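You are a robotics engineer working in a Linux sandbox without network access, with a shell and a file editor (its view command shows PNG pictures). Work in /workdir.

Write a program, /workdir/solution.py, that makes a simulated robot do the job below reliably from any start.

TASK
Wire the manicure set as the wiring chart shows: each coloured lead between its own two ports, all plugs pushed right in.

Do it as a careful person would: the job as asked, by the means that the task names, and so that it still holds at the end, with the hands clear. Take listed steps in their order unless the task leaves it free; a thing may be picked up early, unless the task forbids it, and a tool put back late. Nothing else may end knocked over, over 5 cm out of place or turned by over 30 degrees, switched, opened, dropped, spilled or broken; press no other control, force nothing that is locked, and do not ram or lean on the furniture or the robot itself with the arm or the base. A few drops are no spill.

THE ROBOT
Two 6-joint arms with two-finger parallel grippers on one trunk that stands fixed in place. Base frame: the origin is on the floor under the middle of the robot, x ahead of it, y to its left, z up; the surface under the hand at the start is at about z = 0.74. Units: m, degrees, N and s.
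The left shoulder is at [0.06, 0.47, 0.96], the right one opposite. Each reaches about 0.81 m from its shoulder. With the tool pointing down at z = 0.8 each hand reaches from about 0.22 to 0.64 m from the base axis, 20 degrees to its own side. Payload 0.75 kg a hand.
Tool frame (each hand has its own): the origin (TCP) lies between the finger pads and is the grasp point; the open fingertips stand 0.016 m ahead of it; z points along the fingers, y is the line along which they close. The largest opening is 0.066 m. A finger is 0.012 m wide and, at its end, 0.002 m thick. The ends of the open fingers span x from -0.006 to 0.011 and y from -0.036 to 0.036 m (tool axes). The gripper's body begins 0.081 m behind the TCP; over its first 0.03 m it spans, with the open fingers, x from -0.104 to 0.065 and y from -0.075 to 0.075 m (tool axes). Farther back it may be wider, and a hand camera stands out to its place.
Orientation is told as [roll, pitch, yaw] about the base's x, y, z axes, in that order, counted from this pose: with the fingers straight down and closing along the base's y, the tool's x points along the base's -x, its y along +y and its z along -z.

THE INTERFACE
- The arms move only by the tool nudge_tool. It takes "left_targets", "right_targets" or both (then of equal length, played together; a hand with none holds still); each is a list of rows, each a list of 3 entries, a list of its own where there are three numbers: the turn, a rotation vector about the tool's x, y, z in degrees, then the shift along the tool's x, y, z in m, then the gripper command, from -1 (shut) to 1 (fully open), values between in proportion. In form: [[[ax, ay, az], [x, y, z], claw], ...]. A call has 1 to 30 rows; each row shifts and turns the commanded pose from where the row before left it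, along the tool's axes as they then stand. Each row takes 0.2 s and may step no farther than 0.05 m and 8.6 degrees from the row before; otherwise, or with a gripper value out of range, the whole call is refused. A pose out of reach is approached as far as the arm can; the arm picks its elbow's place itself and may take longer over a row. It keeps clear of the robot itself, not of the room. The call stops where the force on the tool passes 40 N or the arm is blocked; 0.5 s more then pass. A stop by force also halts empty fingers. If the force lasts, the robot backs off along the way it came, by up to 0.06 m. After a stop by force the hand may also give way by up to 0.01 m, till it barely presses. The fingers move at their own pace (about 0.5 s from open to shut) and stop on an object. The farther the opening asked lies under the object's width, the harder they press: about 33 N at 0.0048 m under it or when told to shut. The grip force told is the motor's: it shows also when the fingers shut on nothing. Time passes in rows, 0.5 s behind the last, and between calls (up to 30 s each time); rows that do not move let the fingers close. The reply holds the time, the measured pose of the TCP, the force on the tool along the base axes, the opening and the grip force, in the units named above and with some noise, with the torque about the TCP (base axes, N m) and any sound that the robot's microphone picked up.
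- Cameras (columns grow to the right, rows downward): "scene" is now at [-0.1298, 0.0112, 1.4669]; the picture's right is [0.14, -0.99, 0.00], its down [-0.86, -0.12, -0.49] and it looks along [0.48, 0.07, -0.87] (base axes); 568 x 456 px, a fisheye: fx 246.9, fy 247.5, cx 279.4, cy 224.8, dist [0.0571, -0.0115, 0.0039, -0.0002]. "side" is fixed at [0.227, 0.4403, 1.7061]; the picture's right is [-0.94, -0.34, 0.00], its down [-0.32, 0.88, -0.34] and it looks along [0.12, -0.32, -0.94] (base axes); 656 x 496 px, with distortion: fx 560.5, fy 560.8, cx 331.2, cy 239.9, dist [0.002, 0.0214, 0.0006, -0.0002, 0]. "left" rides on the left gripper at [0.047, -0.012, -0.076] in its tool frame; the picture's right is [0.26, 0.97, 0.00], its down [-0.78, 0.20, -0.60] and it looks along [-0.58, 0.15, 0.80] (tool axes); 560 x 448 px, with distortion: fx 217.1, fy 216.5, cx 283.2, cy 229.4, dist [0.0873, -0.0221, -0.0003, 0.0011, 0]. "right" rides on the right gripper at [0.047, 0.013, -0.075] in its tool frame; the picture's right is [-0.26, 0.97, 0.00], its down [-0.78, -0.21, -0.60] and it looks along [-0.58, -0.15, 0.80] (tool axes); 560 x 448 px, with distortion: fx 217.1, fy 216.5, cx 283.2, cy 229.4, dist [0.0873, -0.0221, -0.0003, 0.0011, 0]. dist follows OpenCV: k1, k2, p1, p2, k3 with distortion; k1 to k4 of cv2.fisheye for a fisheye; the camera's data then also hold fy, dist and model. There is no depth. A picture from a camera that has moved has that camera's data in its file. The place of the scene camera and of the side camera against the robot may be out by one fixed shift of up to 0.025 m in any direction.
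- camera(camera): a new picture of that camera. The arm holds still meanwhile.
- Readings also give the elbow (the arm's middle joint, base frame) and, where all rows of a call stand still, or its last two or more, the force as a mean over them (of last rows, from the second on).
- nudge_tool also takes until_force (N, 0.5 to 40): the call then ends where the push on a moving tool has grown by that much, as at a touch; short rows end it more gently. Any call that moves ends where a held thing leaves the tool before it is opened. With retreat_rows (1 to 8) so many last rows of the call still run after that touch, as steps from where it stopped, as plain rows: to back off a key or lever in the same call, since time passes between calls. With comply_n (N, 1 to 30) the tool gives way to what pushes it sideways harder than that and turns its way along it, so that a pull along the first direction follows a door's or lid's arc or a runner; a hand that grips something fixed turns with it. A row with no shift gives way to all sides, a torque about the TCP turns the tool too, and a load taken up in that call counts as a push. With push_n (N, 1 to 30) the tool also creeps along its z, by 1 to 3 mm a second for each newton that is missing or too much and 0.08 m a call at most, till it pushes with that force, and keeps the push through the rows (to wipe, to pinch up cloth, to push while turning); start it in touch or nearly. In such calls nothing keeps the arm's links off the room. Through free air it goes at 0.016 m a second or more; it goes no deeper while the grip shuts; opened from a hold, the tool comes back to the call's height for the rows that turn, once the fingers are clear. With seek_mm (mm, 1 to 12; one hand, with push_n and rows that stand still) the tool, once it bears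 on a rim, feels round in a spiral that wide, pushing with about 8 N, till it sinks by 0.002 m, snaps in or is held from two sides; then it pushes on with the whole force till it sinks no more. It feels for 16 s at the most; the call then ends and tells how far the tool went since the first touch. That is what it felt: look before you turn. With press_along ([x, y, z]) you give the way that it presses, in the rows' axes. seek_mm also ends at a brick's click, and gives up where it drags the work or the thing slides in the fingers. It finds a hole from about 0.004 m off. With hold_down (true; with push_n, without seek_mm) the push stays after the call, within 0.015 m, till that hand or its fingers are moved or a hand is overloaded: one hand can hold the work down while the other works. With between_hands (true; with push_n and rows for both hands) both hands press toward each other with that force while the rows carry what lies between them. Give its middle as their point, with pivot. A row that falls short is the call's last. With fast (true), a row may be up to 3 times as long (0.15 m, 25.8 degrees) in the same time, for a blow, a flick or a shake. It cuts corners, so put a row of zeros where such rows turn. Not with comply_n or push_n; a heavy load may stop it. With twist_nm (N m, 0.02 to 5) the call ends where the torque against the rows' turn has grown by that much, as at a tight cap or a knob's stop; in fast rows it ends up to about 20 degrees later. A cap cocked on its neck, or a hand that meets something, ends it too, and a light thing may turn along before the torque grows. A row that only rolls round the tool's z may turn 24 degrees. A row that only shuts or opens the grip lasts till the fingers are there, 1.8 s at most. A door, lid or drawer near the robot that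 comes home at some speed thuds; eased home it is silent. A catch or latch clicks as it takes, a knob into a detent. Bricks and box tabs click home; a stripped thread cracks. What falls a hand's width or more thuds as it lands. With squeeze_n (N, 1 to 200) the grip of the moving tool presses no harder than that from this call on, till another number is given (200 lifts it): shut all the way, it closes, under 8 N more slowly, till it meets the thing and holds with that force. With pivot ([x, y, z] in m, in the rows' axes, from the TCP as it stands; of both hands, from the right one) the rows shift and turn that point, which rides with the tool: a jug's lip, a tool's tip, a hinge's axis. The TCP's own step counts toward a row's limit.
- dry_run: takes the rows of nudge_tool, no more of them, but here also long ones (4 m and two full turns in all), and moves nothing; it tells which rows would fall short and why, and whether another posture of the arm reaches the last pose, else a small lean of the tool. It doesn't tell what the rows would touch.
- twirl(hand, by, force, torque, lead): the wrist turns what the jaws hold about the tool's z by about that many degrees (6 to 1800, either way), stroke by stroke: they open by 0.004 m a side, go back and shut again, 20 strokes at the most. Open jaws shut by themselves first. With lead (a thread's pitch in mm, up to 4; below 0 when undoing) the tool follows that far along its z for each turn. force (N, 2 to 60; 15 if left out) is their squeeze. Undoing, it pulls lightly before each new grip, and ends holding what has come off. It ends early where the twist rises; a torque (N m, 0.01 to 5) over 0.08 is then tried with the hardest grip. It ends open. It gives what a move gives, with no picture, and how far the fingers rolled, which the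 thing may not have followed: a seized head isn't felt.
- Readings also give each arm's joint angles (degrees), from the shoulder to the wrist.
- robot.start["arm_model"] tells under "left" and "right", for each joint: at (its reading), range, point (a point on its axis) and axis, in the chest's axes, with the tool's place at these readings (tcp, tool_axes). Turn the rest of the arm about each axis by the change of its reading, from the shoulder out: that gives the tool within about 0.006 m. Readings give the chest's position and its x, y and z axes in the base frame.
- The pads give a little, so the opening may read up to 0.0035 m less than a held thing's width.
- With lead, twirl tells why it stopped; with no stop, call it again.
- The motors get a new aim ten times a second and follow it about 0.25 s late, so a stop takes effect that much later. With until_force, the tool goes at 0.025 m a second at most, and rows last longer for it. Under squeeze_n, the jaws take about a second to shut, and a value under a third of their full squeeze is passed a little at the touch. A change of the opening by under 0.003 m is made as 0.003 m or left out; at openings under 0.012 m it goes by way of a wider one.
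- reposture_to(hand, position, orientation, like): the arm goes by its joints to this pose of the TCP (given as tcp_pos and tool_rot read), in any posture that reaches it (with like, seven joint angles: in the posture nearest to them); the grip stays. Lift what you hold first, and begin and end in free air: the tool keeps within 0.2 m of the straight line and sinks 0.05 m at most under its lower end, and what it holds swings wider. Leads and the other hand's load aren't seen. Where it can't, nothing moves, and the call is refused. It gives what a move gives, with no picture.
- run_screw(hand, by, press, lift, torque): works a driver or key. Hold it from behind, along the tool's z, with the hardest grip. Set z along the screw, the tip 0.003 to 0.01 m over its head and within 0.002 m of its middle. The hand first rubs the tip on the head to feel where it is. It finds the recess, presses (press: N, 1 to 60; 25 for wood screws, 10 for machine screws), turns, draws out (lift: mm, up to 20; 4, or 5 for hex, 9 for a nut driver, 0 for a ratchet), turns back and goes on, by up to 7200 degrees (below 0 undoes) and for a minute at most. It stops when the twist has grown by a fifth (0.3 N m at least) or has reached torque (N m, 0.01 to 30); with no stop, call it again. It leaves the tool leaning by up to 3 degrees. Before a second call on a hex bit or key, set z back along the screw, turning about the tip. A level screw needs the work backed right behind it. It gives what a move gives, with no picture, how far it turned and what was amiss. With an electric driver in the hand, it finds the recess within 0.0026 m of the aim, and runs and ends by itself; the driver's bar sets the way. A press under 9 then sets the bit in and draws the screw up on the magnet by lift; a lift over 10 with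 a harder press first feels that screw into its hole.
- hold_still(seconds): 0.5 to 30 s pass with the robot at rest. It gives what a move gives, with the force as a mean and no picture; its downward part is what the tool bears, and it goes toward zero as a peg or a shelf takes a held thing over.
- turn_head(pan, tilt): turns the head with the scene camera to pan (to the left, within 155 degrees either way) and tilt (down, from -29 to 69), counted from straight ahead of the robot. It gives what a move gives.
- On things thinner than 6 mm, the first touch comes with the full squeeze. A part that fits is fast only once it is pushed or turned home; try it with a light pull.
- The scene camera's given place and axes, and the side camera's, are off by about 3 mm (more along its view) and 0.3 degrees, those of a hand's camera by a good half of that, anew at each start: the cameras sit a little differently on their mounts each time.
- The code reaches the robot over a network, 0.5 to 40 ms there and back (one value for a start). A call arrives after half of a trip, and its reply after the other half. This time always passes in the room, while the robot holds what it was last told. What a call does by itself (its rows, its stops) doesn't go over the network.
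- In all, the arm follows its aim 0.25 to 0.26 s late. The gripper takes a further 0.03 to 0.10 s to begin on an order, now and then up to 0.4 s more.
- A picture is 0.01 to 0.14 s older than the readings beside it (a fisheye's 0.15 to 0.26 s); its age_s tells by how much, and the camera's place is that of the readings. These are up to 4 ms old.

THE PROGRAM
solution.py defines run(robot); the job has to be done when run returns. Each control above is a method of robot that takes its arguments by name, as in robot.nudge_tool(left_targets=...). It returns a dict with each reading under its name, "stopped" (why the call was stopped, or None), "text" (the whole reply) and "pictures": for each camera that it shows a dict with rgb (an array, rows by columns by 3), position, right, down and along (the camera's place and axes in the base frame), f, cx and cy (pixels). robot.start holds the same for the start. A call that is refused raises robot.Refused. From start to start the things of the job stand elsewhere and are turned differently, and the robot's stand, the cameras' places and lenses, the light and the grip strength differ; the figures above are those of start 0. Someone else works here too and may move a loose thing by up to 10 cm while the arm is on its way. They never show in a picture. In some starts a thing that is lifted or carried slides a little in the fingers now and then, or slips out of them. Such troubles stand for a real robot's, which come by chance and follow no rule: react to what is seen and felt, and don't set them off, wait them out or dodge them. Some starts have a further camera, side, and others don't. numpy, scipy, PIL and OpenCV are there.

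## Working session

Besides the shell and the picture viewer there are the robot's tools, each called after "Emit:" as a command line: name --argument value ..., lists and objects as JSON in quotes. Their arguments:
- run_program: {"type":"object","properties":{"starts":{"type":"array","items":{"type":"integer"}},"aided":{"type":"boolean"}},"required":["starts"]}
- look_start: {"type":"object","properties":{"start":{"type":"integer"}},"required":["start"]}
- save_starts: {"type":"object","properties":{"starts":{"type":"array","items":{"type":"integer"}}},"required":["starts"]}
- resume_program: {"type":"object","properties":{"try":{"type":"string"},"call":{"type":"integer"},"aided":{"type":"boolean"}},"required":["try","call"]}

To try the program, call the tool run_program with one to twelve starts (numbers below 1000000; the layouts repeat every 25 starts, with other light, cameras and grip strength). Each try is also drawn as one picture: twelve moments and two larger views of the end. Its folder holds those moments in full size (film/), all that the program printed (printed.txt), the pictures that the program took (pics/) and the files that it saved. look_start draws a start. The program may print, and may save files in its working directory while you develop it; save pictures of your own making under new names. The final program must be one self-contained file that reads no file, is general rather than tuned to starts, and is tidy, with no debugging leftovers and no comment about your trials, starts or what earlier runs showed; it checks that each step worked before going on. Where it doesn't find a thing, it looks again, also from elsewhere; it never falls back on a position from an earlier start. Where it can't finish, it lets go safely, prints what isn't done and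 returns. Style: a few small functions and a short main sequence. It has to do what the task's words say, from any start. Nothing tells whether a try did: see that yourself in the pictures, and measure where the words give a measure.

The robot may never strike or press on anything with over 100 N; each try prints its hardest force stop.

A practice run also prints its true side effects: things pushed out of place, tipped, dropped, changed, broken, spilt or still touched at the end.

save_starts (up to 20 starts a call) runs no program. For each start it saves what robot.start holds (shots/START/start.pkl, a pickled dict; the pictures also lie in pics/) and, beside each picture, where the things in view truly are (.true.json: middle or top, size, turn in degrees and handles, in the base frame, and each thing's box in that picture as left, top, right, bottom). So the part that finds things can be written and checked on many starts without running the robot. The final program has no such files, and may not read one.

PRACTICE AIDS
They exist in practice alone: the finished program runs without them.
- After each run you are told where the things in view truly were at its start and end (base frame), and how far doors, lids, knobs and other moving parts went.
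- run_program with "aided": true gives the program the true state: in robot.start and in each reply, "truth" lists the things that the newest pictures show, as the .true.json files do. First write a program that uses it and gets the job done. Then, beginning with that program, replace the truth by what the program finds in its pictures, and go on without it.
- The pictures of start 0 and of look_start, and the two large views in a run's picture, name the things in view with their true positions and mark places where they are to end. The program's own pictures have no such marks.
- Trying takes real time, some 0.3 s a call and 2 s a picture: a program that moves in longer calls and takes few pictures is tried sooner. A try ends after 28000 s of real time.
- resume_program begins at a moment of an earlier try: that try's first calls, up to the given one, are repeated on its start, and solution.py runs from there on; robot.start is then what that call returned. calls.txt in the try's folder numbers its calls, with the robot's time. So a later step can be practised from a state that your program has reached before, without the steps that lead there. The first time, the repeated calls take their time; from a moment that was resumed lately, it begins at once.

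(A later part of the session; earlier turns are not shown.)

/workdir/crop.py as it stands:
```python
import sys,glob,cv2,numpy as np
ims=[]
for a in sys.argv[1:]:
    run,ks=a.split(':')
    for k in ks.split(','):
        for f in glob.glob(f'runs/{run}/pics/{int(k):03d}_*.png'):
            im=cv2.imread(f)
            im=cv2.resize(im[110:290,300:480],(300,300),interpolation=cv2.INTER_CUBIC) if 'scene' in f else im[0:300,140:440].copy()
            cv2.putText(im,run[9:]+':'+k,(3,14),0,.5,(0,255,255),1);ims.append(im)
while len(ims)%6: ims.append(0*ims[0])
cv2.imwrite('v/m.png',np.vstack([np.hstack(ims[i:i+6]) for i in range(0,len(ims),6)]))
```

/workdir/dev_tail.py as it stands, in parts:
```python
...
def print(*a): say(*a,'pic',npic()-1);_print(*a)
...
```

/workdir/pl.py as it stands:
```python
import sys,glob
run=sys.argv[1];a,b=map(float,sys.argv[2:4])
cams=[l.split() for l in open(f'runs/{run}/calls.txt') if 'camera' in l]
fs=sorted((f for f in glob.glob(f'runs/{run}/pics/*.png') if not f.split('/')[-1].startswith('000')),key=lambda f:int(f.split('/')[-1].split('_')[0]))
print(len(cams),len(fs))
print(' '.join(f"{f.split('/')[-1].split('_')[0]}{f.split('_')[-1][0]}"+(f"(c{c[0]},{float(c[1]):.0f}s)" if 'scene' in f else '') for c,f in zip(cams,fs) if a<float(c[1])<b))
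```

```bash
cd /workdir && sed -n 860,1330p solution.py
```

```text
def fit_lying(view, colour, plug):
    """Fits a plug as flat on the table, unless it plainly lies on something or an arch in its lead holds its tail up."""
    fits = [fit_plug(view, colour, propped(view, plug, 0, 0), [0.01, 0.01, 0.002, 0.01, 0.04, 0.15])]
    for lean, lift, least in ((0, 0.01, 0.5), (0.7, 0, 0.62), (1.3, 0, 0.62)):
        raised, share = fit_plug(view, colour, propped(view, plug, lean, lift), [0.01, 0.01, 0.002, 0.01, 0.1, 0.15])
        if share > max(fits[0][1] + 0.08, least):
            fits.append((moved(raised, [0, 0, 0, 0, -PITCH_SPARED if lean else 0, 0]), share))
    return max(fits, key=lambda fit: fit[1])


def outlined_plugs(view, faces, colour, middle, reach):
    """The lying plugs round a place whose outlines a hand's camera makes out, the nearest first. Of two that touch, the clearer."""
    found = lying_plugs(view, colour, middle[:3, 3], (reach, reach))
    fits = sorted((fit_lying(view, colour, plug) for score, plug in found if score > 0.45), key=lambda fit: -fit[1])
    plugs = [plug for plug, share in fits if share > 0.3 and in_front(plug, faces)]
    return sorted(first_distinct(plugs, len(plugs)), key=lambda plug: distance(plug, middle))


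def scan_table(arms, faces, port, colour):
    """The plugs that the hands' cameras find on the table on both sides of a port."""
    plugs = []
    for aside in (-0.24, -0.08, 0.08, 0.24):
        spot = spot_before(faces, port, aside, 0.16)
        arm = arms[0] if spot[1, 3] > 0 else arms[1]
        hand = shifted(hand_for(spot, 0, planned_grip(0)), 0.16 * UP)
        if strain(arm, hand, faces, 0.8) < 4:
            arm.go(hand, pace=0.04)
            plugs += outlined_plugs(arm.look(), faces, colour, spot, 0.18)
            park(arm)
    return plugs


def sight_plug(view, faces, colour, guess, reach):
    plugs = outlined_plugs(view, faces, colour, guess, reach)
    if not plugs:
        raise Trouble(f"there is no {colour} plug under the hand")
    return plugs[0]


def see_grip(arm, view, colour):
    """Measures where the held plug sits in the tool's axes."""
    def behind_finger(points):
        return (points[:, 0] > -0.006) & (points[:, 1] * arm.sign < -0.003)

    starts = [moved(arm.pose @ arm.held, [slide, 0, 0, 0, 0, 0]) for slide in (0, -0.006, 0.006)]
    fits = [fit_plug(view, colour, start, [0.004, 0.002, 0.003, 0.01, 0.12, 0.02], behind_finger) for start in starts]
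    plug, share = max(fits[1:] + [(fits[0][0], fits[0][1] + 0.03)], key=lambda fit: fit[1])
    if share < 0.25 or not arm.holds_plug():
        raise Trouble(f"the {colour} plug is not in the fingers")
    arm.held = np.linalg.inv(arm.pose) @ plug


def close_on(arm, colour, tilt):
    arm.grip(SHUT)
    arm.held = expected_grip(arm, tilt)
    if not arm.holds_plug():
        raise Trouble(f"the fingers did not close on the {colour} plug")


def snagged(arm, view, others):
    """Whether another lead lies on the held plug."""
    x, y = np.mgrid[-0.018:0.012:0.0005, -0.003:0.0031:0.001]
    top = carry(arm.pose @ arm.held, np.dstack([x, y * (x > -BODY_END), 0 * x]))
    return any((view.sample(tint(view, colour), top) > 0.6).mean() > 0.04 for colour in others)


def crowded(view, plug, colour):
    """Whether a lead lies on a plug or where the fingers would close round it."""
    x, y = np.mgrid[-0.026:0.016:0.001, -0.026:0.0261:0.001]
    shares = [view.sample(tint(view, lead) * view.free, carry(plug, np.dstack([x, y, 0 * x]))) * (lead != colour or np.abs(y) > 0.012)
              for lead in LEADS]
    return (np.max(shares, axis=0) > 0.6).mean() > 0.01


def reach_round(arm, grasp, slant, parting):
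    """Brings the fingers down round a plug, and again, wider, if they land on it. To part the leads near it, they come shut."""
    if parting:
        arm.grip(SHUT)
        for height in (0.034, 0.02):
            arm.creep(shifted(grasp, height * (UP + slant) / 2))
        arm.grip(NARROW)
    else:
        arm.creep(shifted(grasp, 0.016 * slant))
    arm.creep(grasp)
    if arm.pose[2, 3] > grasp[2, 3] + 0.013:
        arm.grip(arm.claw + AJAR - NARROW)
        for height in (0.045, 0.016, 0):
            arm.creep(shifted(grasp, height * slant))


def take(arm, faces, colour, plug, tilt):
    """Picks up the plug that the hand is over."""
    arm.claw, start = WIDE, hover(arm, faces, plug, tilt, 0)
    arm.go(shifted(start, 0.065 * drawn_back(arm, plug)))
    arm.creep(shifted(start, 0.043 * drawn_back(arm, plug)))
    table = arm.look()
    arm.claw, plug = AJAR, next(iter(outlined_plugs(table, faces, colour, plug, 0.02)), plug)
    reach_round(arm, shifted(hover(arm, faces, plug, tilt, 0), -0.003 * UP), drawn_back(arm, plug), crowded(table, plug, colour))
    arm.origin = arm.pose
    close_on(arm, colour, tilt)
    arm.go(shifted(arm.pose, CARRY_HEIGHT * UP - 0.02 * plug[:3, 0]))
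    view, others = arm.look(), set(LEADS) - {colour}
    if snagged(arm, view, others):
        steps = [0.035 * heading(yaw_of(plug[:3, 0]) + angle) for angle in np.radians([90, 135, 180, -135, -90])]
        arm.origin = shifted(arm.origin, min(steps, key=lambda step: clutter(table, shifted(plug, step), others)))
        raise Trouble(f"another lead came up with the {colour} plug")
    see_grip(arm, view, colour)


def let_go(arm):
    arm.grip(NARROW)
    arm.go(shifted(arm.pose, 0.03 * UP - 0.04 * arm.pose[:3, 2] + 0.01 * arm.pose[:3, 0]))


def lay_down(arm, hand):
    arm.go(shifted(hand, CARRY_HEIGHT * UP), shifted(hand, 0.015 * UP))
    arm.go(shifted(hand, -0.002 * UP), pace=0.006)
    let_go(arm)


def held_high(arm, place, height):
    """The hand's pose at a height over a place on the table, leaning away from the shoulder as far as suits the arm."""
    hands = {tilt: pose(tool_axes(yaw_of(place - arm.points[1]), tilt, 0), [*place[:2], TABLE + height]) for tilt in (1.3, 1.15, 1, 0.85, 0.7)}
    return hands[min(hands, key=lambda tilt: strain(arm, hands[tilt], {}, 1.0) + (tilt - 0.85) ** 2)]


def hoist(arm, landing):
    """Lifts the held plug's whole lead clear of the table, and lets its free end down at the landing, pointing ahead."""
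    end = landing[:3, 3] + OVERHANG * heading(yaw_of(landing[:3, 3] - arm.points[1]))
    for place, height in ((arm.pose[:3, 3], HOIST_HEIGHT), (end, HOIST_HEIGHT), (end, 0.35), (end - 0.09 * landing[:3, 0], 0.25)):
        if not (arm.go(held_high(arm, place, height), pace=0.02) and arm.holds_plug()):
            raise Trouble("the lead could not be lifted over")


def stand_down(arm):
    """Puts back what the hand holds, and clears the table."""
    if arm.holds_plug() and arm.origin is not None and distance(arm.pose, arm.origin) > 0.01:
        arm.go(shifted(arm.pose, -0.03 * (arm.pose @ arm.held)[:3, 0] * [1, 1, 0]))
        lay_down(arm, arm.origin)
    elif arm.claw == SHUT:
        let_go(arm)
    park(arm)


# ---------------------------------------------------------------- plugging in

# How deep a pin must be seen to be: before any firm push has shown its full depth, and at the least.
DEEP, SEATED = PIN_LENGTH - 0.0012, PIN_LENGTH - 0.0022
# How far a face may seem to move from one look to the next, while it stands and while it is pushed.
STANDING = [0.0007, 0.0007, 0.0007, 0.004, 0.004, 0.004]
SLIDING = [0.001, 0.0003, 0.004, 0.002, 0.01, 0.002]


def inspect(arm, faces, port, colour, tilt):
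    """Looks at a port from above and sets its face right. Gives how deep a plug's pin is in it, or None."""
    name, _, place = port
    roll = roll_at_port(arm, faces, port, planned_grip(tilt))[1]
    arm.claw = OPEN
    for aim, gap, height, twist in ((place, 0.05, 0.07, 0.05), (place / 3, 0.09, 0.1, 0.15)):
        arm.go(shifted(hand_for(socket(faces[name], aim, gap), roll, planned_grip(tilt)), height * UP), pace=0.04)
        view = arm.look()
        hide_leads(view)
        face, match, area = find_face(view, name, faces[name], gap, twist)
        if match > 0.75 and area > 0.0008:
            faces[name] = face
            fits = [fit_plug(view, colour, socket(face, place, gap), [0.004, 0.0004, 0.0004, 0.01, 0.03, 0.03]) for gap in (-0.01, -0.003)]
            plug, share = max(fits, key=lambda fit: fit[1])
            return -pin_offset(face, place, plug)[2] if share > 0.3 else None
    raise Trouble(f"the {name.lower()} is not where it seemed to be")


class Insertion:
    """Guides a held plug into a port by the hand's camera.

    A picture gives the line of sight to the pin well, and its distance poorly; scale sets that right at a touch.
    """

    def __init__(self, arm, faces, port, colour):
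        self.arm, self.faces, self.port, self.colour, (self.name, _, self.place) = arm, faces, port, colour, port
        self.scale, self.bearable = 0.99, 40

    def choose_roll(self):
        cost, self.roll = roll_at_port(self.arm, self.faces, self.port, self.arm.held)
        along, _, up = carry(np.linalg.inv(self.arm.held), PAD)
        if cost > self.bearable or not -0.012 < along < 0.004 or abs(up) > 0.007:
            raise Trouble(f"the {self.colour} plug sits badly in the fingers")
        self.bearable = min(self.bearable, cost + 5)

    def take_stance(self, load):
        """Notes how the hand is turned against the face and how its joints trail, to keep both through the pushes."""
        self.axes = turn(-UP * yaw_of(self.faces[self.name][:3, 2])) @ self.hand(0)[:3, :3]
        self.lag, self.steer, self.load = self.arm.lag(), np.zeros(3), load

    def grip(self):
        return shifted(self.arm.held, (self.scale - 1) * (carry(self.arm.held, [PIN_TIP, 0, 0]) - self.arm.eye))

    def hand(self, gap):
        return hand_for(socket(self.faces[self.name], self.place, gap), self.roll, self.grip())

    def offset(self):
        return pin_offset(self.faces[self.name], self.place, self.arm.pose @ self.grip())

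    def rescale(self, axes):
        """Moves the pin along its line of sight till it is nearest to the port in these axes of the face."""
        eye = carry(np.linalg.inv(self.faces[self.name]) @ self.arm.pose, self.arm.eye) - [self.place, PORT_HEIGHT, 0]
        sight = (self.offset() - eye)[axes] / self.scale
        self.scale = -eye[axes] @ sight / (sight @ sight)

    def look(self, priors, spread, reach):
        """Measures the plug in the fingers and the face afresh. Tells whether the face was made out."""
        view = self.arm.look()
        see_grip(self.arm, view, self.colour)
        hide_leads(view)
        corners = [(x, y * r, z * r) for x, r in ((0, 0.007), (BODY_END, 0.007), (PIN_TIP, 0.003)) for y in (-1, 1) for z in (-1, 1)]
        cv2.fillConvexPoly(view.free, cv2.convexHull(np.int32(view.project(carry(self.arm.pose @ self.arm.held, corners)))), 0)
        fits = [align_face(view, self.name, start, prior, np.diag(1 / np.square(spread))) for start, prior in priors]
        face, _, match, _ = max(fits, key=lambda fit: fit[2])
        if match < 0.7:
            found, score, _ = find_face(view, self.name, priors[0][0], reach, 0.0)
            face, match = (found, score) if score > max(0.75, match + 0.1) else (face, match)
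        self.faces[self.name] = face if match > 0.55 else priors[0][0]
        return match > 0.55

    def line_up(self, gaps):
        """Brings the pin up to the port. Tells whether it stands true."""
        self.arm.go(self.hand(gaps[0] + 0.014))
        anchor, seen = self.faces[self.name], False
        for gap in gaps:
            if gap < 0.015 and not seen:
                raise Trouble(f"the {self.name.lower()} is not where it was")
            self.arm.creep(self.hand(gap))
            seen |= self.look([(self.faces[self.name], anchor)], STANDING, np.clip(gap / 2, 0.005, 0.02))
            anchor = anchor if distance(anchor, self.faces[self.name]) < 0.005 else self.faces[self.name]
        return np.linalg.norm(self.offset()[:2]) < 0.002

    def press(self):
        """Presses along the port's axis, and steers the pads back as they stray from it. Tells whether the plug snapped in.

        The load is raised for the next press unless the hand made good way, as it does while the unit slides.
        """
        arm, face, gap = self.arm, self.faces[self.name], self.offset()[2]
        pads, axes = carry(self.hand(gap - 0.0015), PAD), turn(UP * yaw_of(face[:3, 2])) @ self.axes
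        joints = arm.solve(pose(axes, pads + face[:3, :3] @ self.steer - axes @ PAD), arm.joints)[0]
        torques = arm.forward(joints)[1][:3].T @ -face[:3, 2] * self.load
        arm.send([joints + self.lag + torques / STIFFNESS])
        stray, snapped = (carry(arm.pose, PAD) - pads) @ face[:3, :3], "snap" in str(arm.reply.get("heard"))
        self.steer = np.clip(self.steer - stray * [0.3, 0.7, 0], -0.007, 0.007)
        if snapped or gap - self.offset()[2] < 0.0035:
            self.load += 2 if self.load < 12 else 3
        return snapped

    def push(self, top):
        """Presses on up to a load, for a short way at most. Tells whether the plug snapped in, and whether it was seen."""
        face, start, snapped = self.faces[self.name], self.arm.pose, False
        while self.load <= top and distance(start, self.arm.pose) < 0.01 and not snapped:
            snapped = self.press()
        if snapped:
            self.press()
        travel = carry(self.arm.pose, PAD) - carry(start, PAD)
        return snapped, self.look([(shifted(face, share * travel),) * 2 for share in (0.5, 1, 0)], SLIDING, 0.015)

    def entered(self):
        """Whether the pin, as it was last seen, is in the port's mouth. If not, it is taken to rest on the face."""
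        scale = self.scale
        self.rescale([0, 1])
        if np.linalg.norm(self.offset()[:2]) < 0.002 and self.offset()[2] < -0.001:
            return True
        self.rescale([2])
        self.scale = np.clip(self.scale, scale - 0.03, scale + 0.03)
        return False

    def push_home(self):
        """Pushes on, also while the unit slides back to the rail. Tells whether the plug is home."""
        for _ in range(10):
            before = self.arm.pose
            snapped, seen = self.push(24)
            if snapped or (seen and not self.entered()):
                return snapped
            if distance(before, self.arm.pose) < 0.002:
                return seen and -self.offset()[2] > SEATED
            self.load = min(self.load, 18)
        return False

    def run(self):
        self.choose_roll()
        if not self.arm.go(shifted(self.hand(0.075), 0.02 * UP)):
            raise Trouble(f"the {self.colour} plug did not get to its port")
        self.arm.misses[self.port] += 1
        for attempt in range(5):
            if self.line_up((0.05, 0.035, 0.022, 0.013, 0.007, 0.003)[2 * bool(attempt):]):
                self.take_stance(0)
                _, seen = self.push(6)
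                if (not seen or self.entered()) and self.push_home():
                    self.arm.misses[self.port] -= 1
                    return
            self.choose_roll()
        raise Trouble(f"the {self.colour} plug would not go in")


def push_further(arm, faces, port, colour, tilt, depth):
    """Takes hold of a plug that is part way in its port, and pushes it home."""
    name, _, place = port
    grasp = hand_for(socket(faces[name], place, -depth), roll_at_port(arm, faces, port, planned_grip(tilt))[1], planned_grip(tilt))
    back = -grasp[:3, 2] + 0.4 * faces[name][:3, 2]
    arm.claw, arm.origin = NARROW, None
    arm.go(shifted(grasp, 0.05 * back))
    for gap in (0.03, 0.015, 0):
        arm.creep(shifted(grasp, gap * back))
    close_on(arm, colour, tilt)
    insertion = Insertion(arm, faces, port, colour)
    insertion.look([(faces[name],) * 2], STANDING, 0.01)
    insertion.choose_roll()
    insertion.take_stance(8)
    insertion.push_home()


# ---------------------------------------------------------------- the job

# The lead between the hub and the control has to cross the dock's. It is set aside while that one is wired,
# since a loop that lies over a loose plug is tugged out when that plug is taken.
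HUB_PORTS, DOCK_PORTS, CROSSING_PORTS = [3, 2, 1, 0], [7, 6], [4, 5]
ORDER = HUB_PORTS + DOCK_PORTS + CROSSING_PORTS
# Where that lead is laid: before which port, how far to the right of it, and the liking for lifting it by its left end.
ASIDE, BACK = (PORTS[7], 0.155, 0), (PORTS[5], -0.05, 5)
ATTEMPTS, ROUNDS = 3, 4


def make_way(arms, arm):
    for other in arms:
        if other is not arm:
            park(other)


def fetch(arms, view, faces, port, colour, plug, onward):
    """Gets a lying plug into a hand that suits the onward ways, if need be by way of a better spot. Gives that (arm, tilt)."""
    for _ in range(6):
        taker, bringer = route(arms, faces, onward, plug)
        arm, tilt = taker
        make_way(arms, arm)
        arm.claw = OPEN
        arm.go(hover(arm, faces, plug, tilt, 0.09), pace=0.04)
        guess, plug = plug, sight_plug(arm.look(), faces, colour, plug, 0.08)
        if not as_planned(arm, faces, tilt, guess, plug):
            continue
        take(arm, faces, colour, plug, tilt)
        if taker == bringer:
            return bringer
        plug = free_spot(view, faces, port, (taker, bringer), 0, 0.12)
        lay_down(arm, hand_for(plug, roll_at_table(arm, faces, plug, tilt)[1], arm.held))
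    raise Trouble(f"the {colour} plug could not be fetched")


def wire_port(arms, view, faces, port, colour, plug, wanted):
    """Sees to it that one port has its plug, at the wanted depth or as deep as it will go. Gives the depth."""
    to_port = ways_to_port(arms, faces, port)
    arm, tilt = easiest(to_port, "port") if plug is None else route(arms, faces, to_port, plug)[1]
    depth = inspect(arm, faces, port, colour, tilt)
    if depth is None:
        if plug is None:
            raise Trouble(f"there is no loose {colour} plug in sight")
        arm, tilt = fetch(arms, view, faces, port, colour, plug, to_port)
        Insertion(arm, faces, port, colour).run()
        let_go(arm)
        depth = inspect(arm, faces, port, colour, tilt)
    if depth is not None and depth < wanted:
        push_further(arm, faces, port, colour, tilt, depth)
        let_go(arm)
        depth = inspect(arm, faces, port, colour, tilt)
    if depth is None or depth < SEATED:
        raise Trouble(f"the {colour} plug is not right in")
    return depth


class Job:
    """What is known of the bench, and which ports are still to be wired. Its steps are run by retry."""

    def __init__(self, robot):
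        self.robot, self.arms, self.faces, self.wiring = robot, [Arm(robot, "left"), Arm(robot, "right")], {}, None
        self.todo, self.wanted = list(ORDER), [DEEP] * len(PORTS)

    def retry(self, step, *arguments):
        """Runs a step till it works, and clears the table after each attempt. Tells whether it did work."""
        for attempt in range(ATTEMPTS):
            try:
                step(attempt, *arguments)
                return True
            except (Trouble, self.robot.Refused) as trouble:
                print("Trouble:", trouble)
            finally:
                for arm in self.arms:
                    stand_down(arm)
        return False

    def read_bench(self, attempt):
        """Finds the units and reads the lead's colour for each port off the chart."""
        make_way(self.arms, None)
        view = overview(self.robot, self.faces, attempt)
        self.wiring = len(self.faces) == len(UNITS) and read_chart(view, self.faces)
        if not self.wiring:
            raise Trouble("the units or the chart cannot be made out")

    def calibrate(self, attempt, arm, name):
        if not calibrate(arm, self.faces, "POWER HUB" if attempt == 1 else name):
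            overview(self.robot, self.faces, attempt + 1)
            raise Trouble(f"the {arm.side} hand's camera cannot make out the units")

    def find_plugs(self, attempt, port, colour, count):
        """An overview and the loose plugs of a colour. The hands look too if one is missing, and at the last attempt."""
        view = overview(self.robot, self.faces, attempt)
        plugs = loose_plugs(view, self.faces, colour)
        if len(first_distinct(plugs, count)) < count or attempt == ATTEMPTS - 1:
            plugs = scan_table(self.arms, self.faces, port, colour) + plugs
        return view, first_distinct(plugs, count)

    def move_lead(self, attempt, colour, port, aside, liking):
        """Lifts a loose lead over the others with the right hand, and lays it before a port, looping the way that it did."""
        view, plugs = self.find_plugs(attempt, PORTS[7], colour, 2)
        if not plugs:
            raise Trouble(f"there is no loose {colour} plug in sight")
        right, faces = self.arms[1], self.faces
        plug, side = lifting_ends(right, view, faces, colour, plugs, liking)[-1 if attempt == ATTEMPTS - 1 else 0]
        arm, tilt = fetch(self.arms, view, faces, port, colour, plug, ways_to_port([right], faces, port))
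        spot = free_spot(view, faces, port, [(arm, tilt)], aside - 0.07 * side, 0.02)
        hoist(arm, spot_before(faces, port, aside + 0.03 * side, 0.075))
        lay_down(arm, hand_for(spot, roll_at_table(arm, faces, spot, tilt)[1], arm.held))
        park(arm)
        if len(self.find_plugs(0, port, colour, 2)[1]) < 2:
            raise Trouble(f"an end of the {colour} lead is not on the table")

    def wire(self, attempt, index):
        """Wires one port and strikes it off. Of a lead's two loose plugs, the left one goes to the left port."""
        colour = self.wiring[index]
        ends = sorted(other for other in self.todo if self.wiring[other] == colour)
        view, plugs = self.find_plugs(attempt, PORTS[index], colour, len(ends))
        depth = wire_port(self.arms, view, self.faces, PORTS[index], colour, dict(zip(ends, plugs * 2)).get(index), self.wanted[index])
        self.wanted[index] = min(depth - 0.0008, PIN_LENGTH - 0.0007)
        self.todo.remove(index)

    def wire_all(self, indices):
        """Wires these ports. One that fails gets another turn after the others, whose leads may have been in its way."""
        for index in indices * 2:
            if index in self.todo:
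                self.retry(self.wire, index)

    def check(self, attempt):
        """Looks at every port, since one lead may have tugged at another, and lists those whose plug is not seen right in."""
        overview(self.robot, self.faces, attempt)
        self.todo = list(ORDER)
        for index, port in enumerate(PORTS):
            with suppress(Trouble):
                arm, tilt = easiest(ways_to_port(self.arms, self.faces, port), "port")
                make_way(self.arms, arm)
                if (inspect(arm, self.faces, port, self.wiring[index], tilt) or 0) >= self.wanted[index]:
                    self.todo.remove(index)


def run(robot):
    job = Job(robot)
    left, right = job.arms
    if job.retry(job.read_bench) and job.retry(job.calibrate, left, "DUST EXTRACTOR") and job.retry(job.calibrate, right, "DRILL CONTROL"):
        crossing = job.wiring[CROSSING_PORTS[0]]
        job.wire_all(HUB_PORTS)
        job.retry(job.move_lead, crossing, *ASIDE)
        job.wire_all(DOCK_PORTS)
        job.retry(job.move_lead, crossing, *BACK)
        for _ in range(ROUNDS):
            job.wire_all(ORDER)
            job.retry(job.check)
            if not job.todo:
                break
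    print("Not wired: " + ", ".join(" ".join(PORTS[index][:2]) for index in job.todo) if job.todo else "All plugs are in.")
```

```bash
cd /workdir && for s in 147 151 152 153 155 157; do echo "== $s"; ls runs/042_start$s; tail -2 runs/042_start$s/calls.txt | cut -c1-200; python pl.py 042_start$s 0 9999 | tr ' ' '\n' | grep '(' | tr '\n' ' '; echo; done; head -20 runs/042_start147/calls.txt | cut -c1-200
```

```text
== 147
calls.txt
film
film.png
pics
printed.txt
solution.py
601 706.3 s camera
602 710.0 s nudge_tool
005s(c4,7s) 030s(c24,38s) 080s(c67,80s) 133s(c113,123s) 180s(c156,162s) 232s(c204,214s) 255s(c225,250s) 257s(c227,253s) 338s(c303,350s) 386s(c349,398s) 408s(c370,436s) 410s(c372,439s) 454s(c415,484s) 514s(c473,539s) 564s(c522,590s) 585s(c542,622s) 628s(c584,678s) 
== 151
calls.txt
film
film.png
pics
printed.txt
solution.py
513 526.2 s camera
514 529.2 s nudge_tool
005s(c4,6s) 034s(c28,40s) 087s(c74,82s) 137s(c118,125s) 191s(c167,168s) 246s(c218,213s) 294s(c263,251s) 318s(c285,289s) 320s(c287,292s) 364s(c329,330s) 412s(c375,374s) 438s(c400,413s) 440s(c402,416s) 487s(c448,457s) 536s(c496,500s) 
== 152
calls.txt
film
film.png
pics
printed.txt
solution.py
594 658.2 s camera
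595 661.8 s nudge_tool
005s(c4,6s) 034s(c28,41s) 086s(c73,84s) 137s(c118,127s) 191s(c167,172s) 238s(c211,211s) 263s(c233,248s) 265s(c235,252s) 314s(c281,295s) 333s(c299,321s) 380s(c344,368s) 402s(c365,403s) 404s(c367,406s) 455s(c416,452s) 502s(c462,494s) 523s(c482,524s) 581s(c538,590s) 621s(c577,632s) 
== 153
calls.txt
film
film.png
pics
printed.txt
solution.py
838 795.0 s camera
839 798.5 s nudge_tool
005s(c4,6s) 035s(c28,42s) 089s(c75,86s) 142s(c121,129s) 214s(c187,188s) 366s(c331,294s) 509s(c469,400s) 573s(c531,470s) 633s(c590,515s) 656s(c612,552s) 658s(c614,555s) 704s(c659,596s) 749s(c703,640s) 771s(c724,678s) 773s(c726,681s) 822s(c774,726s) 870s(c821,769s) 
== 155
calls.txt
film
film.png
pics
printed.txt
solution.py
556 611.2 s camera
557 614.3 s nudge_tool
005s(c4,7s) 031s(c26,38s) 086s(c73,85s) 139s(c119,128s) 195s(c170,175s) 243s(c214,229s) 267s(c236,264s) 282s(c250,283s) 334s(c299,352s) 336s(c301,354s) 410s(c372,420s) 455s(c416,461s) 477s(c437,496s) 479s(c439,498s) 525s(c484,539s) 581s(c539,585s) 
== 157
calls.txt
film
film.png
pics
printed.txt
solution.py
624 634.0 s camera
625 637.6 s nudge_tool
005s(c4,7s) 030s(c24,36s) 082s(c69,79s) 133s(c113,123s) 188s(c163,168s) 247s(c218,215s) 270s(c239,250s) 272s(c241,253s) 319s(c286,295s) 366s(c331,342s) 388s(c352,379s) 390s(c354,382s) 436s(c399,424s) 603s(c561,559s) 650s(c607,606s) 
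1 2.1 s nudge_tool
2 5.6 s nudge_tool
3 6.8 s turn_head
4 6.9 s camera
5 10.9 s nudge_tool
6 10.9 s camera
7 13.0 s nudge_tool
8 13.1 s camera
9 15.5 s nudge_tool
10 15.6 s camera
11 18.6 s nudge_tool
12 18.7 s camera
13 21.5 s nudge_tool
14 24.8 s nudge_tool
15 24.9 s camera
16 27.1 s nudge_tool
17 27.1 s camera
18 29.7 s nudge_tool
19 29.7 s camera
20 31.9 s nudge_tool
```

```bash
cd /workdir && python crop.py 042_start147:572,573,574,575,576,577,578,579,580,581,582,583 042_start151:142,143,144,145,146,147 042_start152:318,319,320,321,322,323,324,325,326,327,328,329 && cp v/m.png v/m1.png && python crop.py 042_start153:155,160,165,170,180,190,200,205,210,212,230,240,260,280,300,320,340,360 042_start157:450,460,480,500,520,540,560,580,590,598,600,601 && cp v/m.png v/m2.png
```

```text
(no output)
```

View /workdir/v/m1.png

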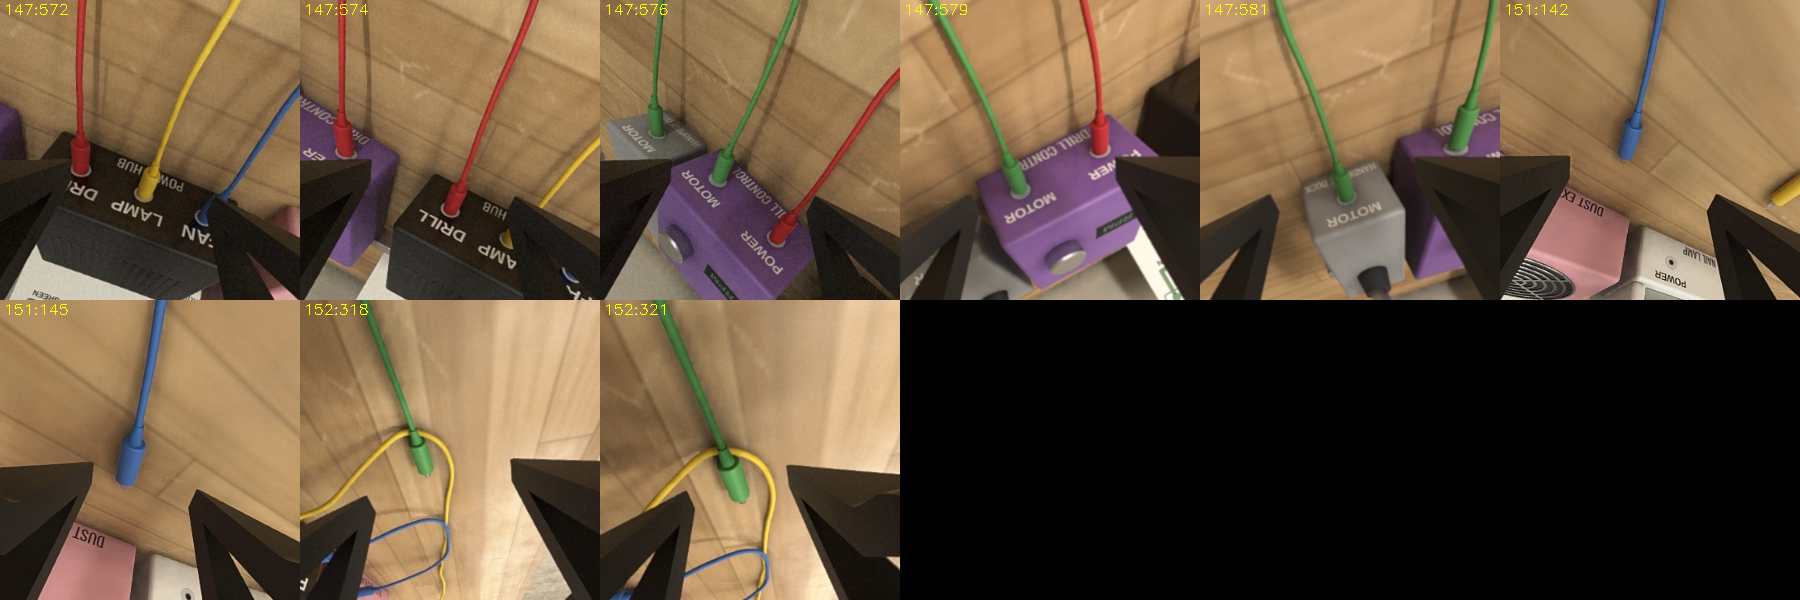

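View /workdir/v/m2.png

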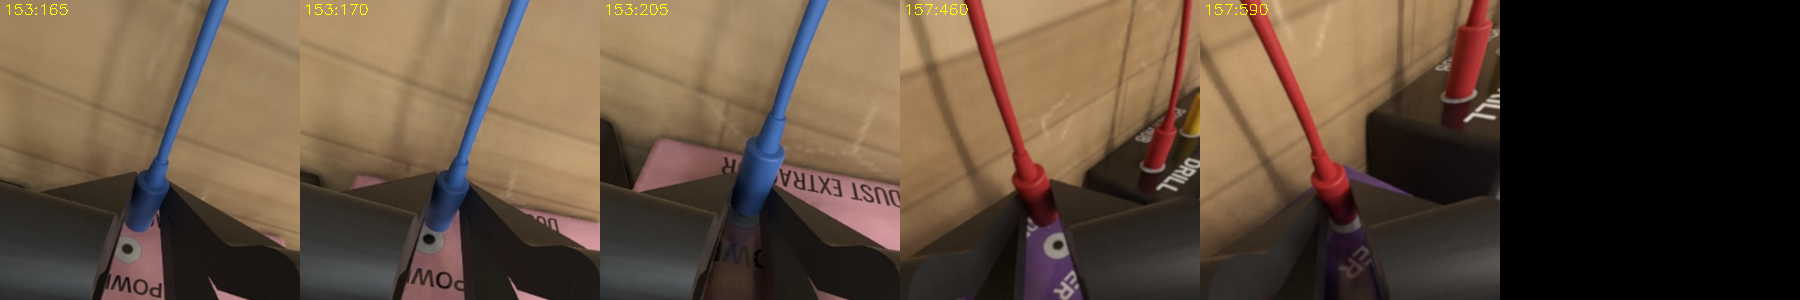

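```bash
cd /workdir && cat > seq.py <<'E'
import sys,glob,cv2,numpy as np
ims=[]
for a in sys.argv[2:]:
    run,r=a.split(':');lo,hi,step=(list(map(int,r.split('-')))+[1])[:3]
    fs=sorted((f for f in glob.glob(f'runs/{run}/pics/*.png') if lo<=int(f.split('/')[-1].split('_')[0])<=hi and 'scene' not in f),key=lambda f:int(f.split('/')[-1].split('_')[0]))[::step]
    for f in fs:
        im=cv2.resize(cv2.imread(f)[70:290,190:390],(180,198),interpolation=cv2.INTER_AREA)
        cv2.putText(im,run[9:]+':'+f.split('/')[-1].split('_')[0],(3,14),0,.5,(0,255,255),1);ims.append(im)
    while len(ims)%10: ims.append(0*ims[0])
cv2.imwrite(sys.argv[1],np.vstack([np.hstack(ims[i:i+10]) for i in range(0,len(ims),10)]))
print(len(ims))
E
python seq.py v/m1.png 042_start153:165-213 042_start153:215-365-3 042_start153:367-508-3; python seq.py v/m2.png 042_start147:258-337-2 042_start151:192-245 042_start157:437-602-4
```

```text
60
60
```

View /workdir/v/m1.png

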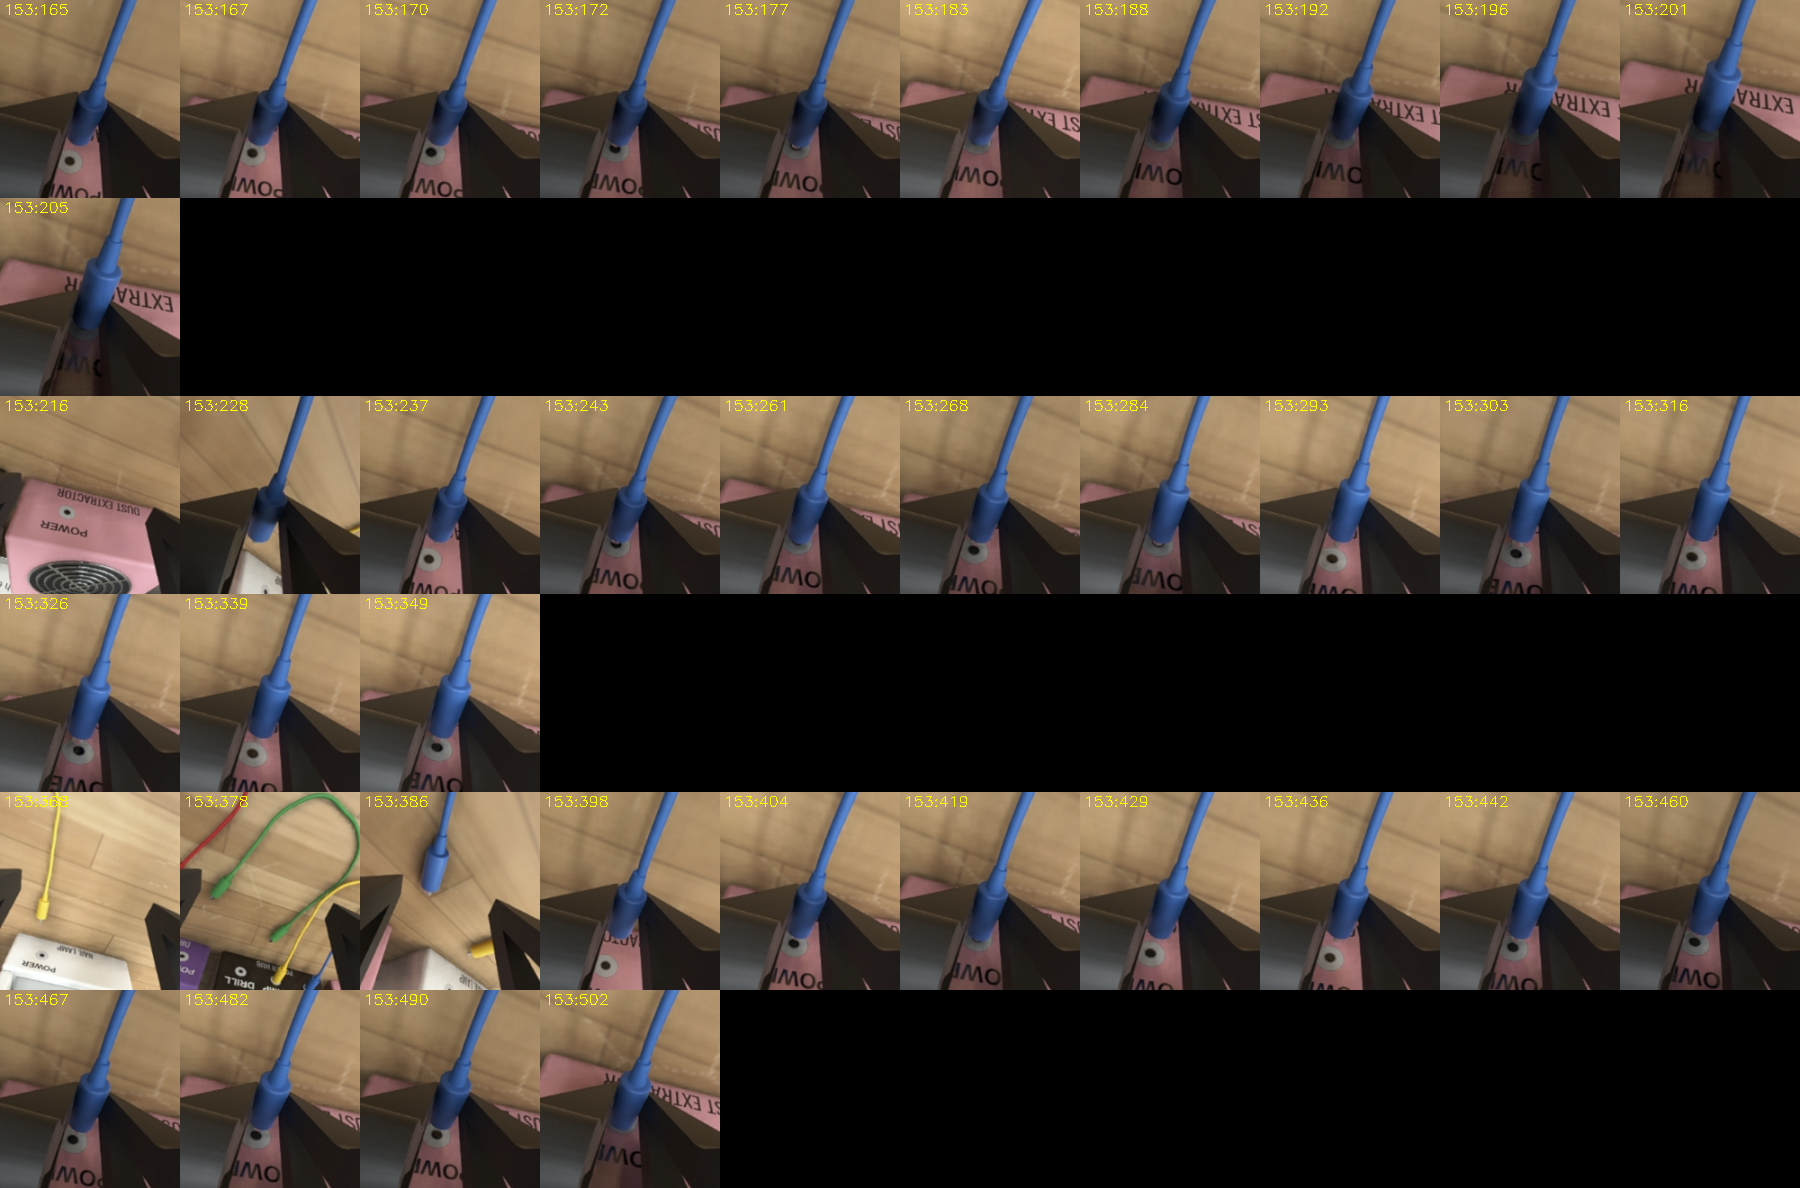

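View /workdir/v/m2.png

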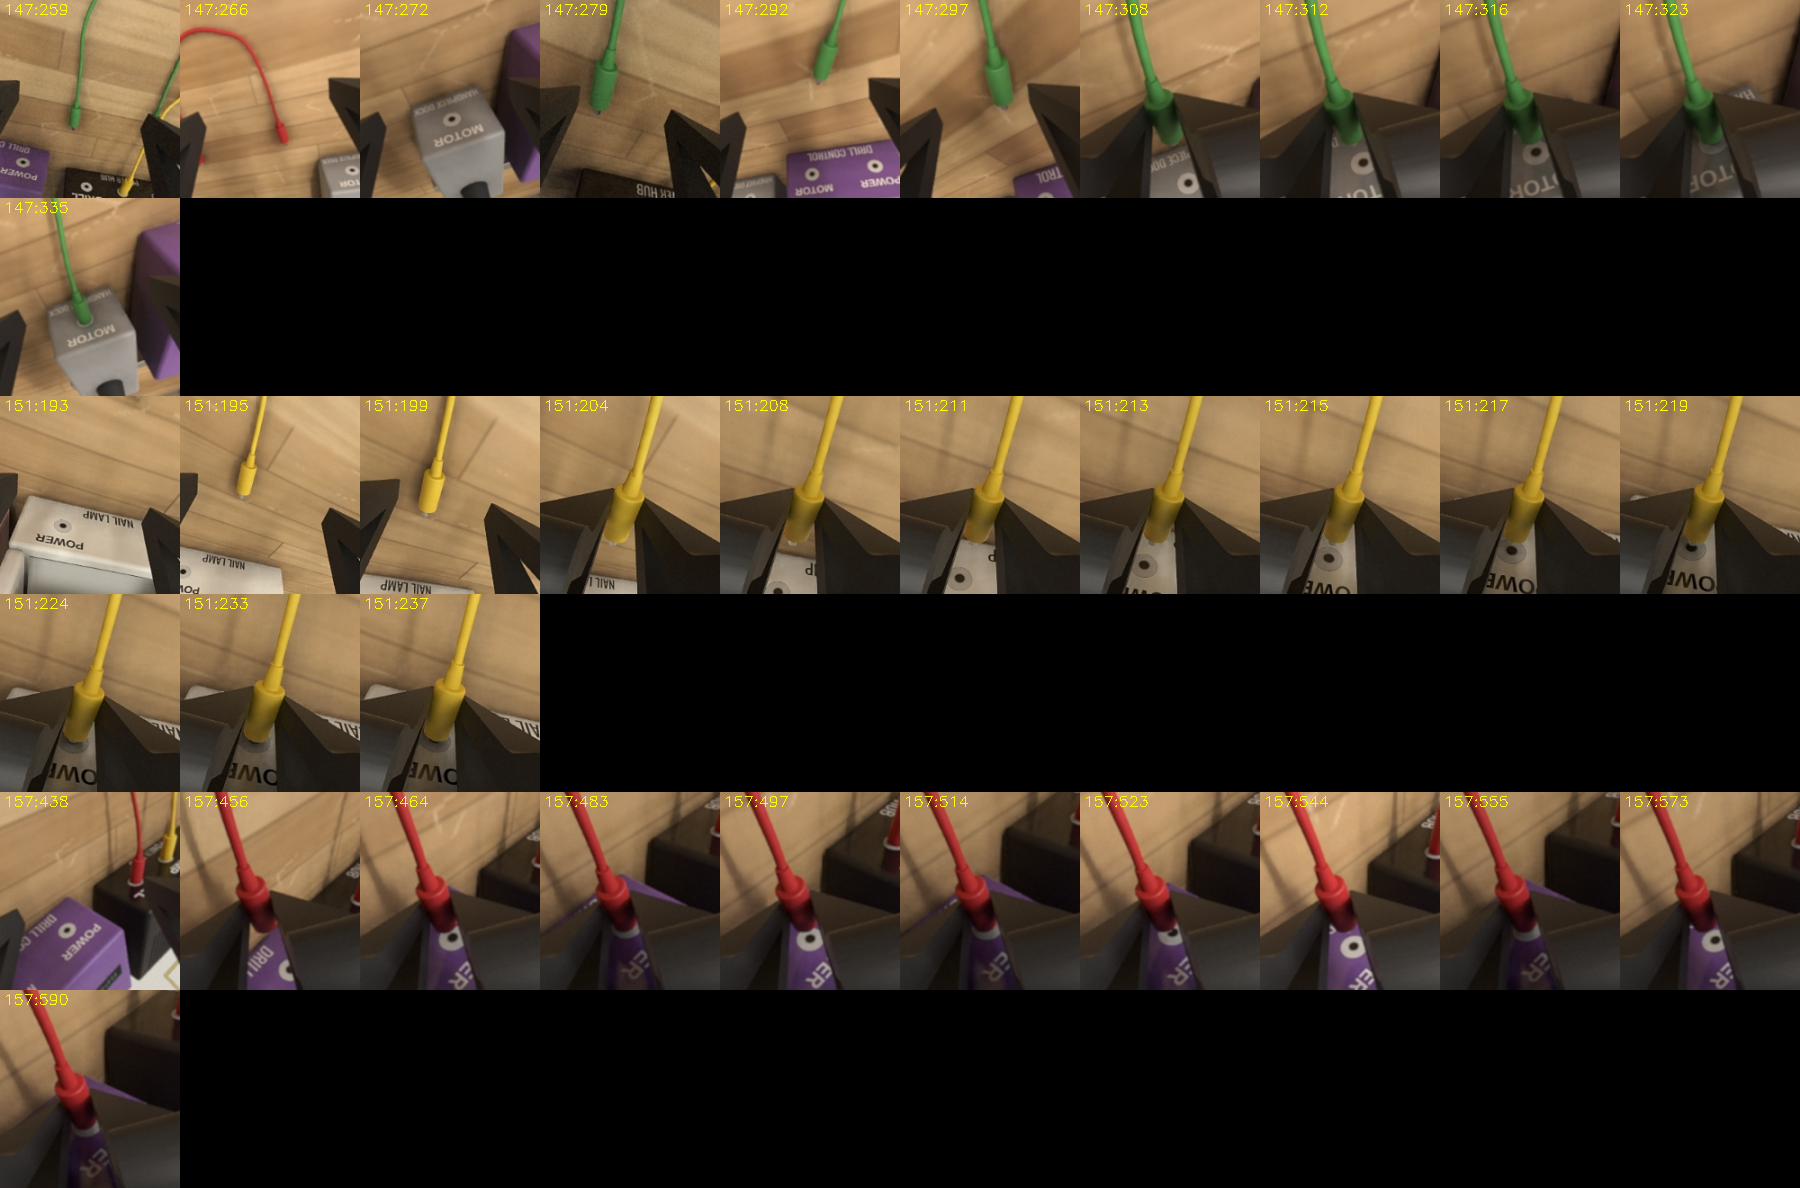

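```bash
cd /workdir && cmp solution.py runs/042_start157/solution.py && echo "identical to the validated file"; python -m py_compile solution.py && grep -n "open(\|imwrite\|pickle\|truth\|imread\|np.save\|np.load" solution.py; grep -n "print(" solution.py; grep -n "^import\|^from" solution.py
```

```text
identical to the validated file
1247:                print("Trouble:", trouble)
1330:    print("Not wired: " + ", ".join(" ".join(PORTS[index][:2]) for index in job.todo) if job.todo else "All plugs are in.")
2:from collections import Counter
3:from contextlib import suppress
4:from functools import lru_cache
5:from itertools import product
7:import cv2
8:import numpy as np
9:from scipy.optimize import least_squares
10:from scipy.spatial.transform import Rotation
```

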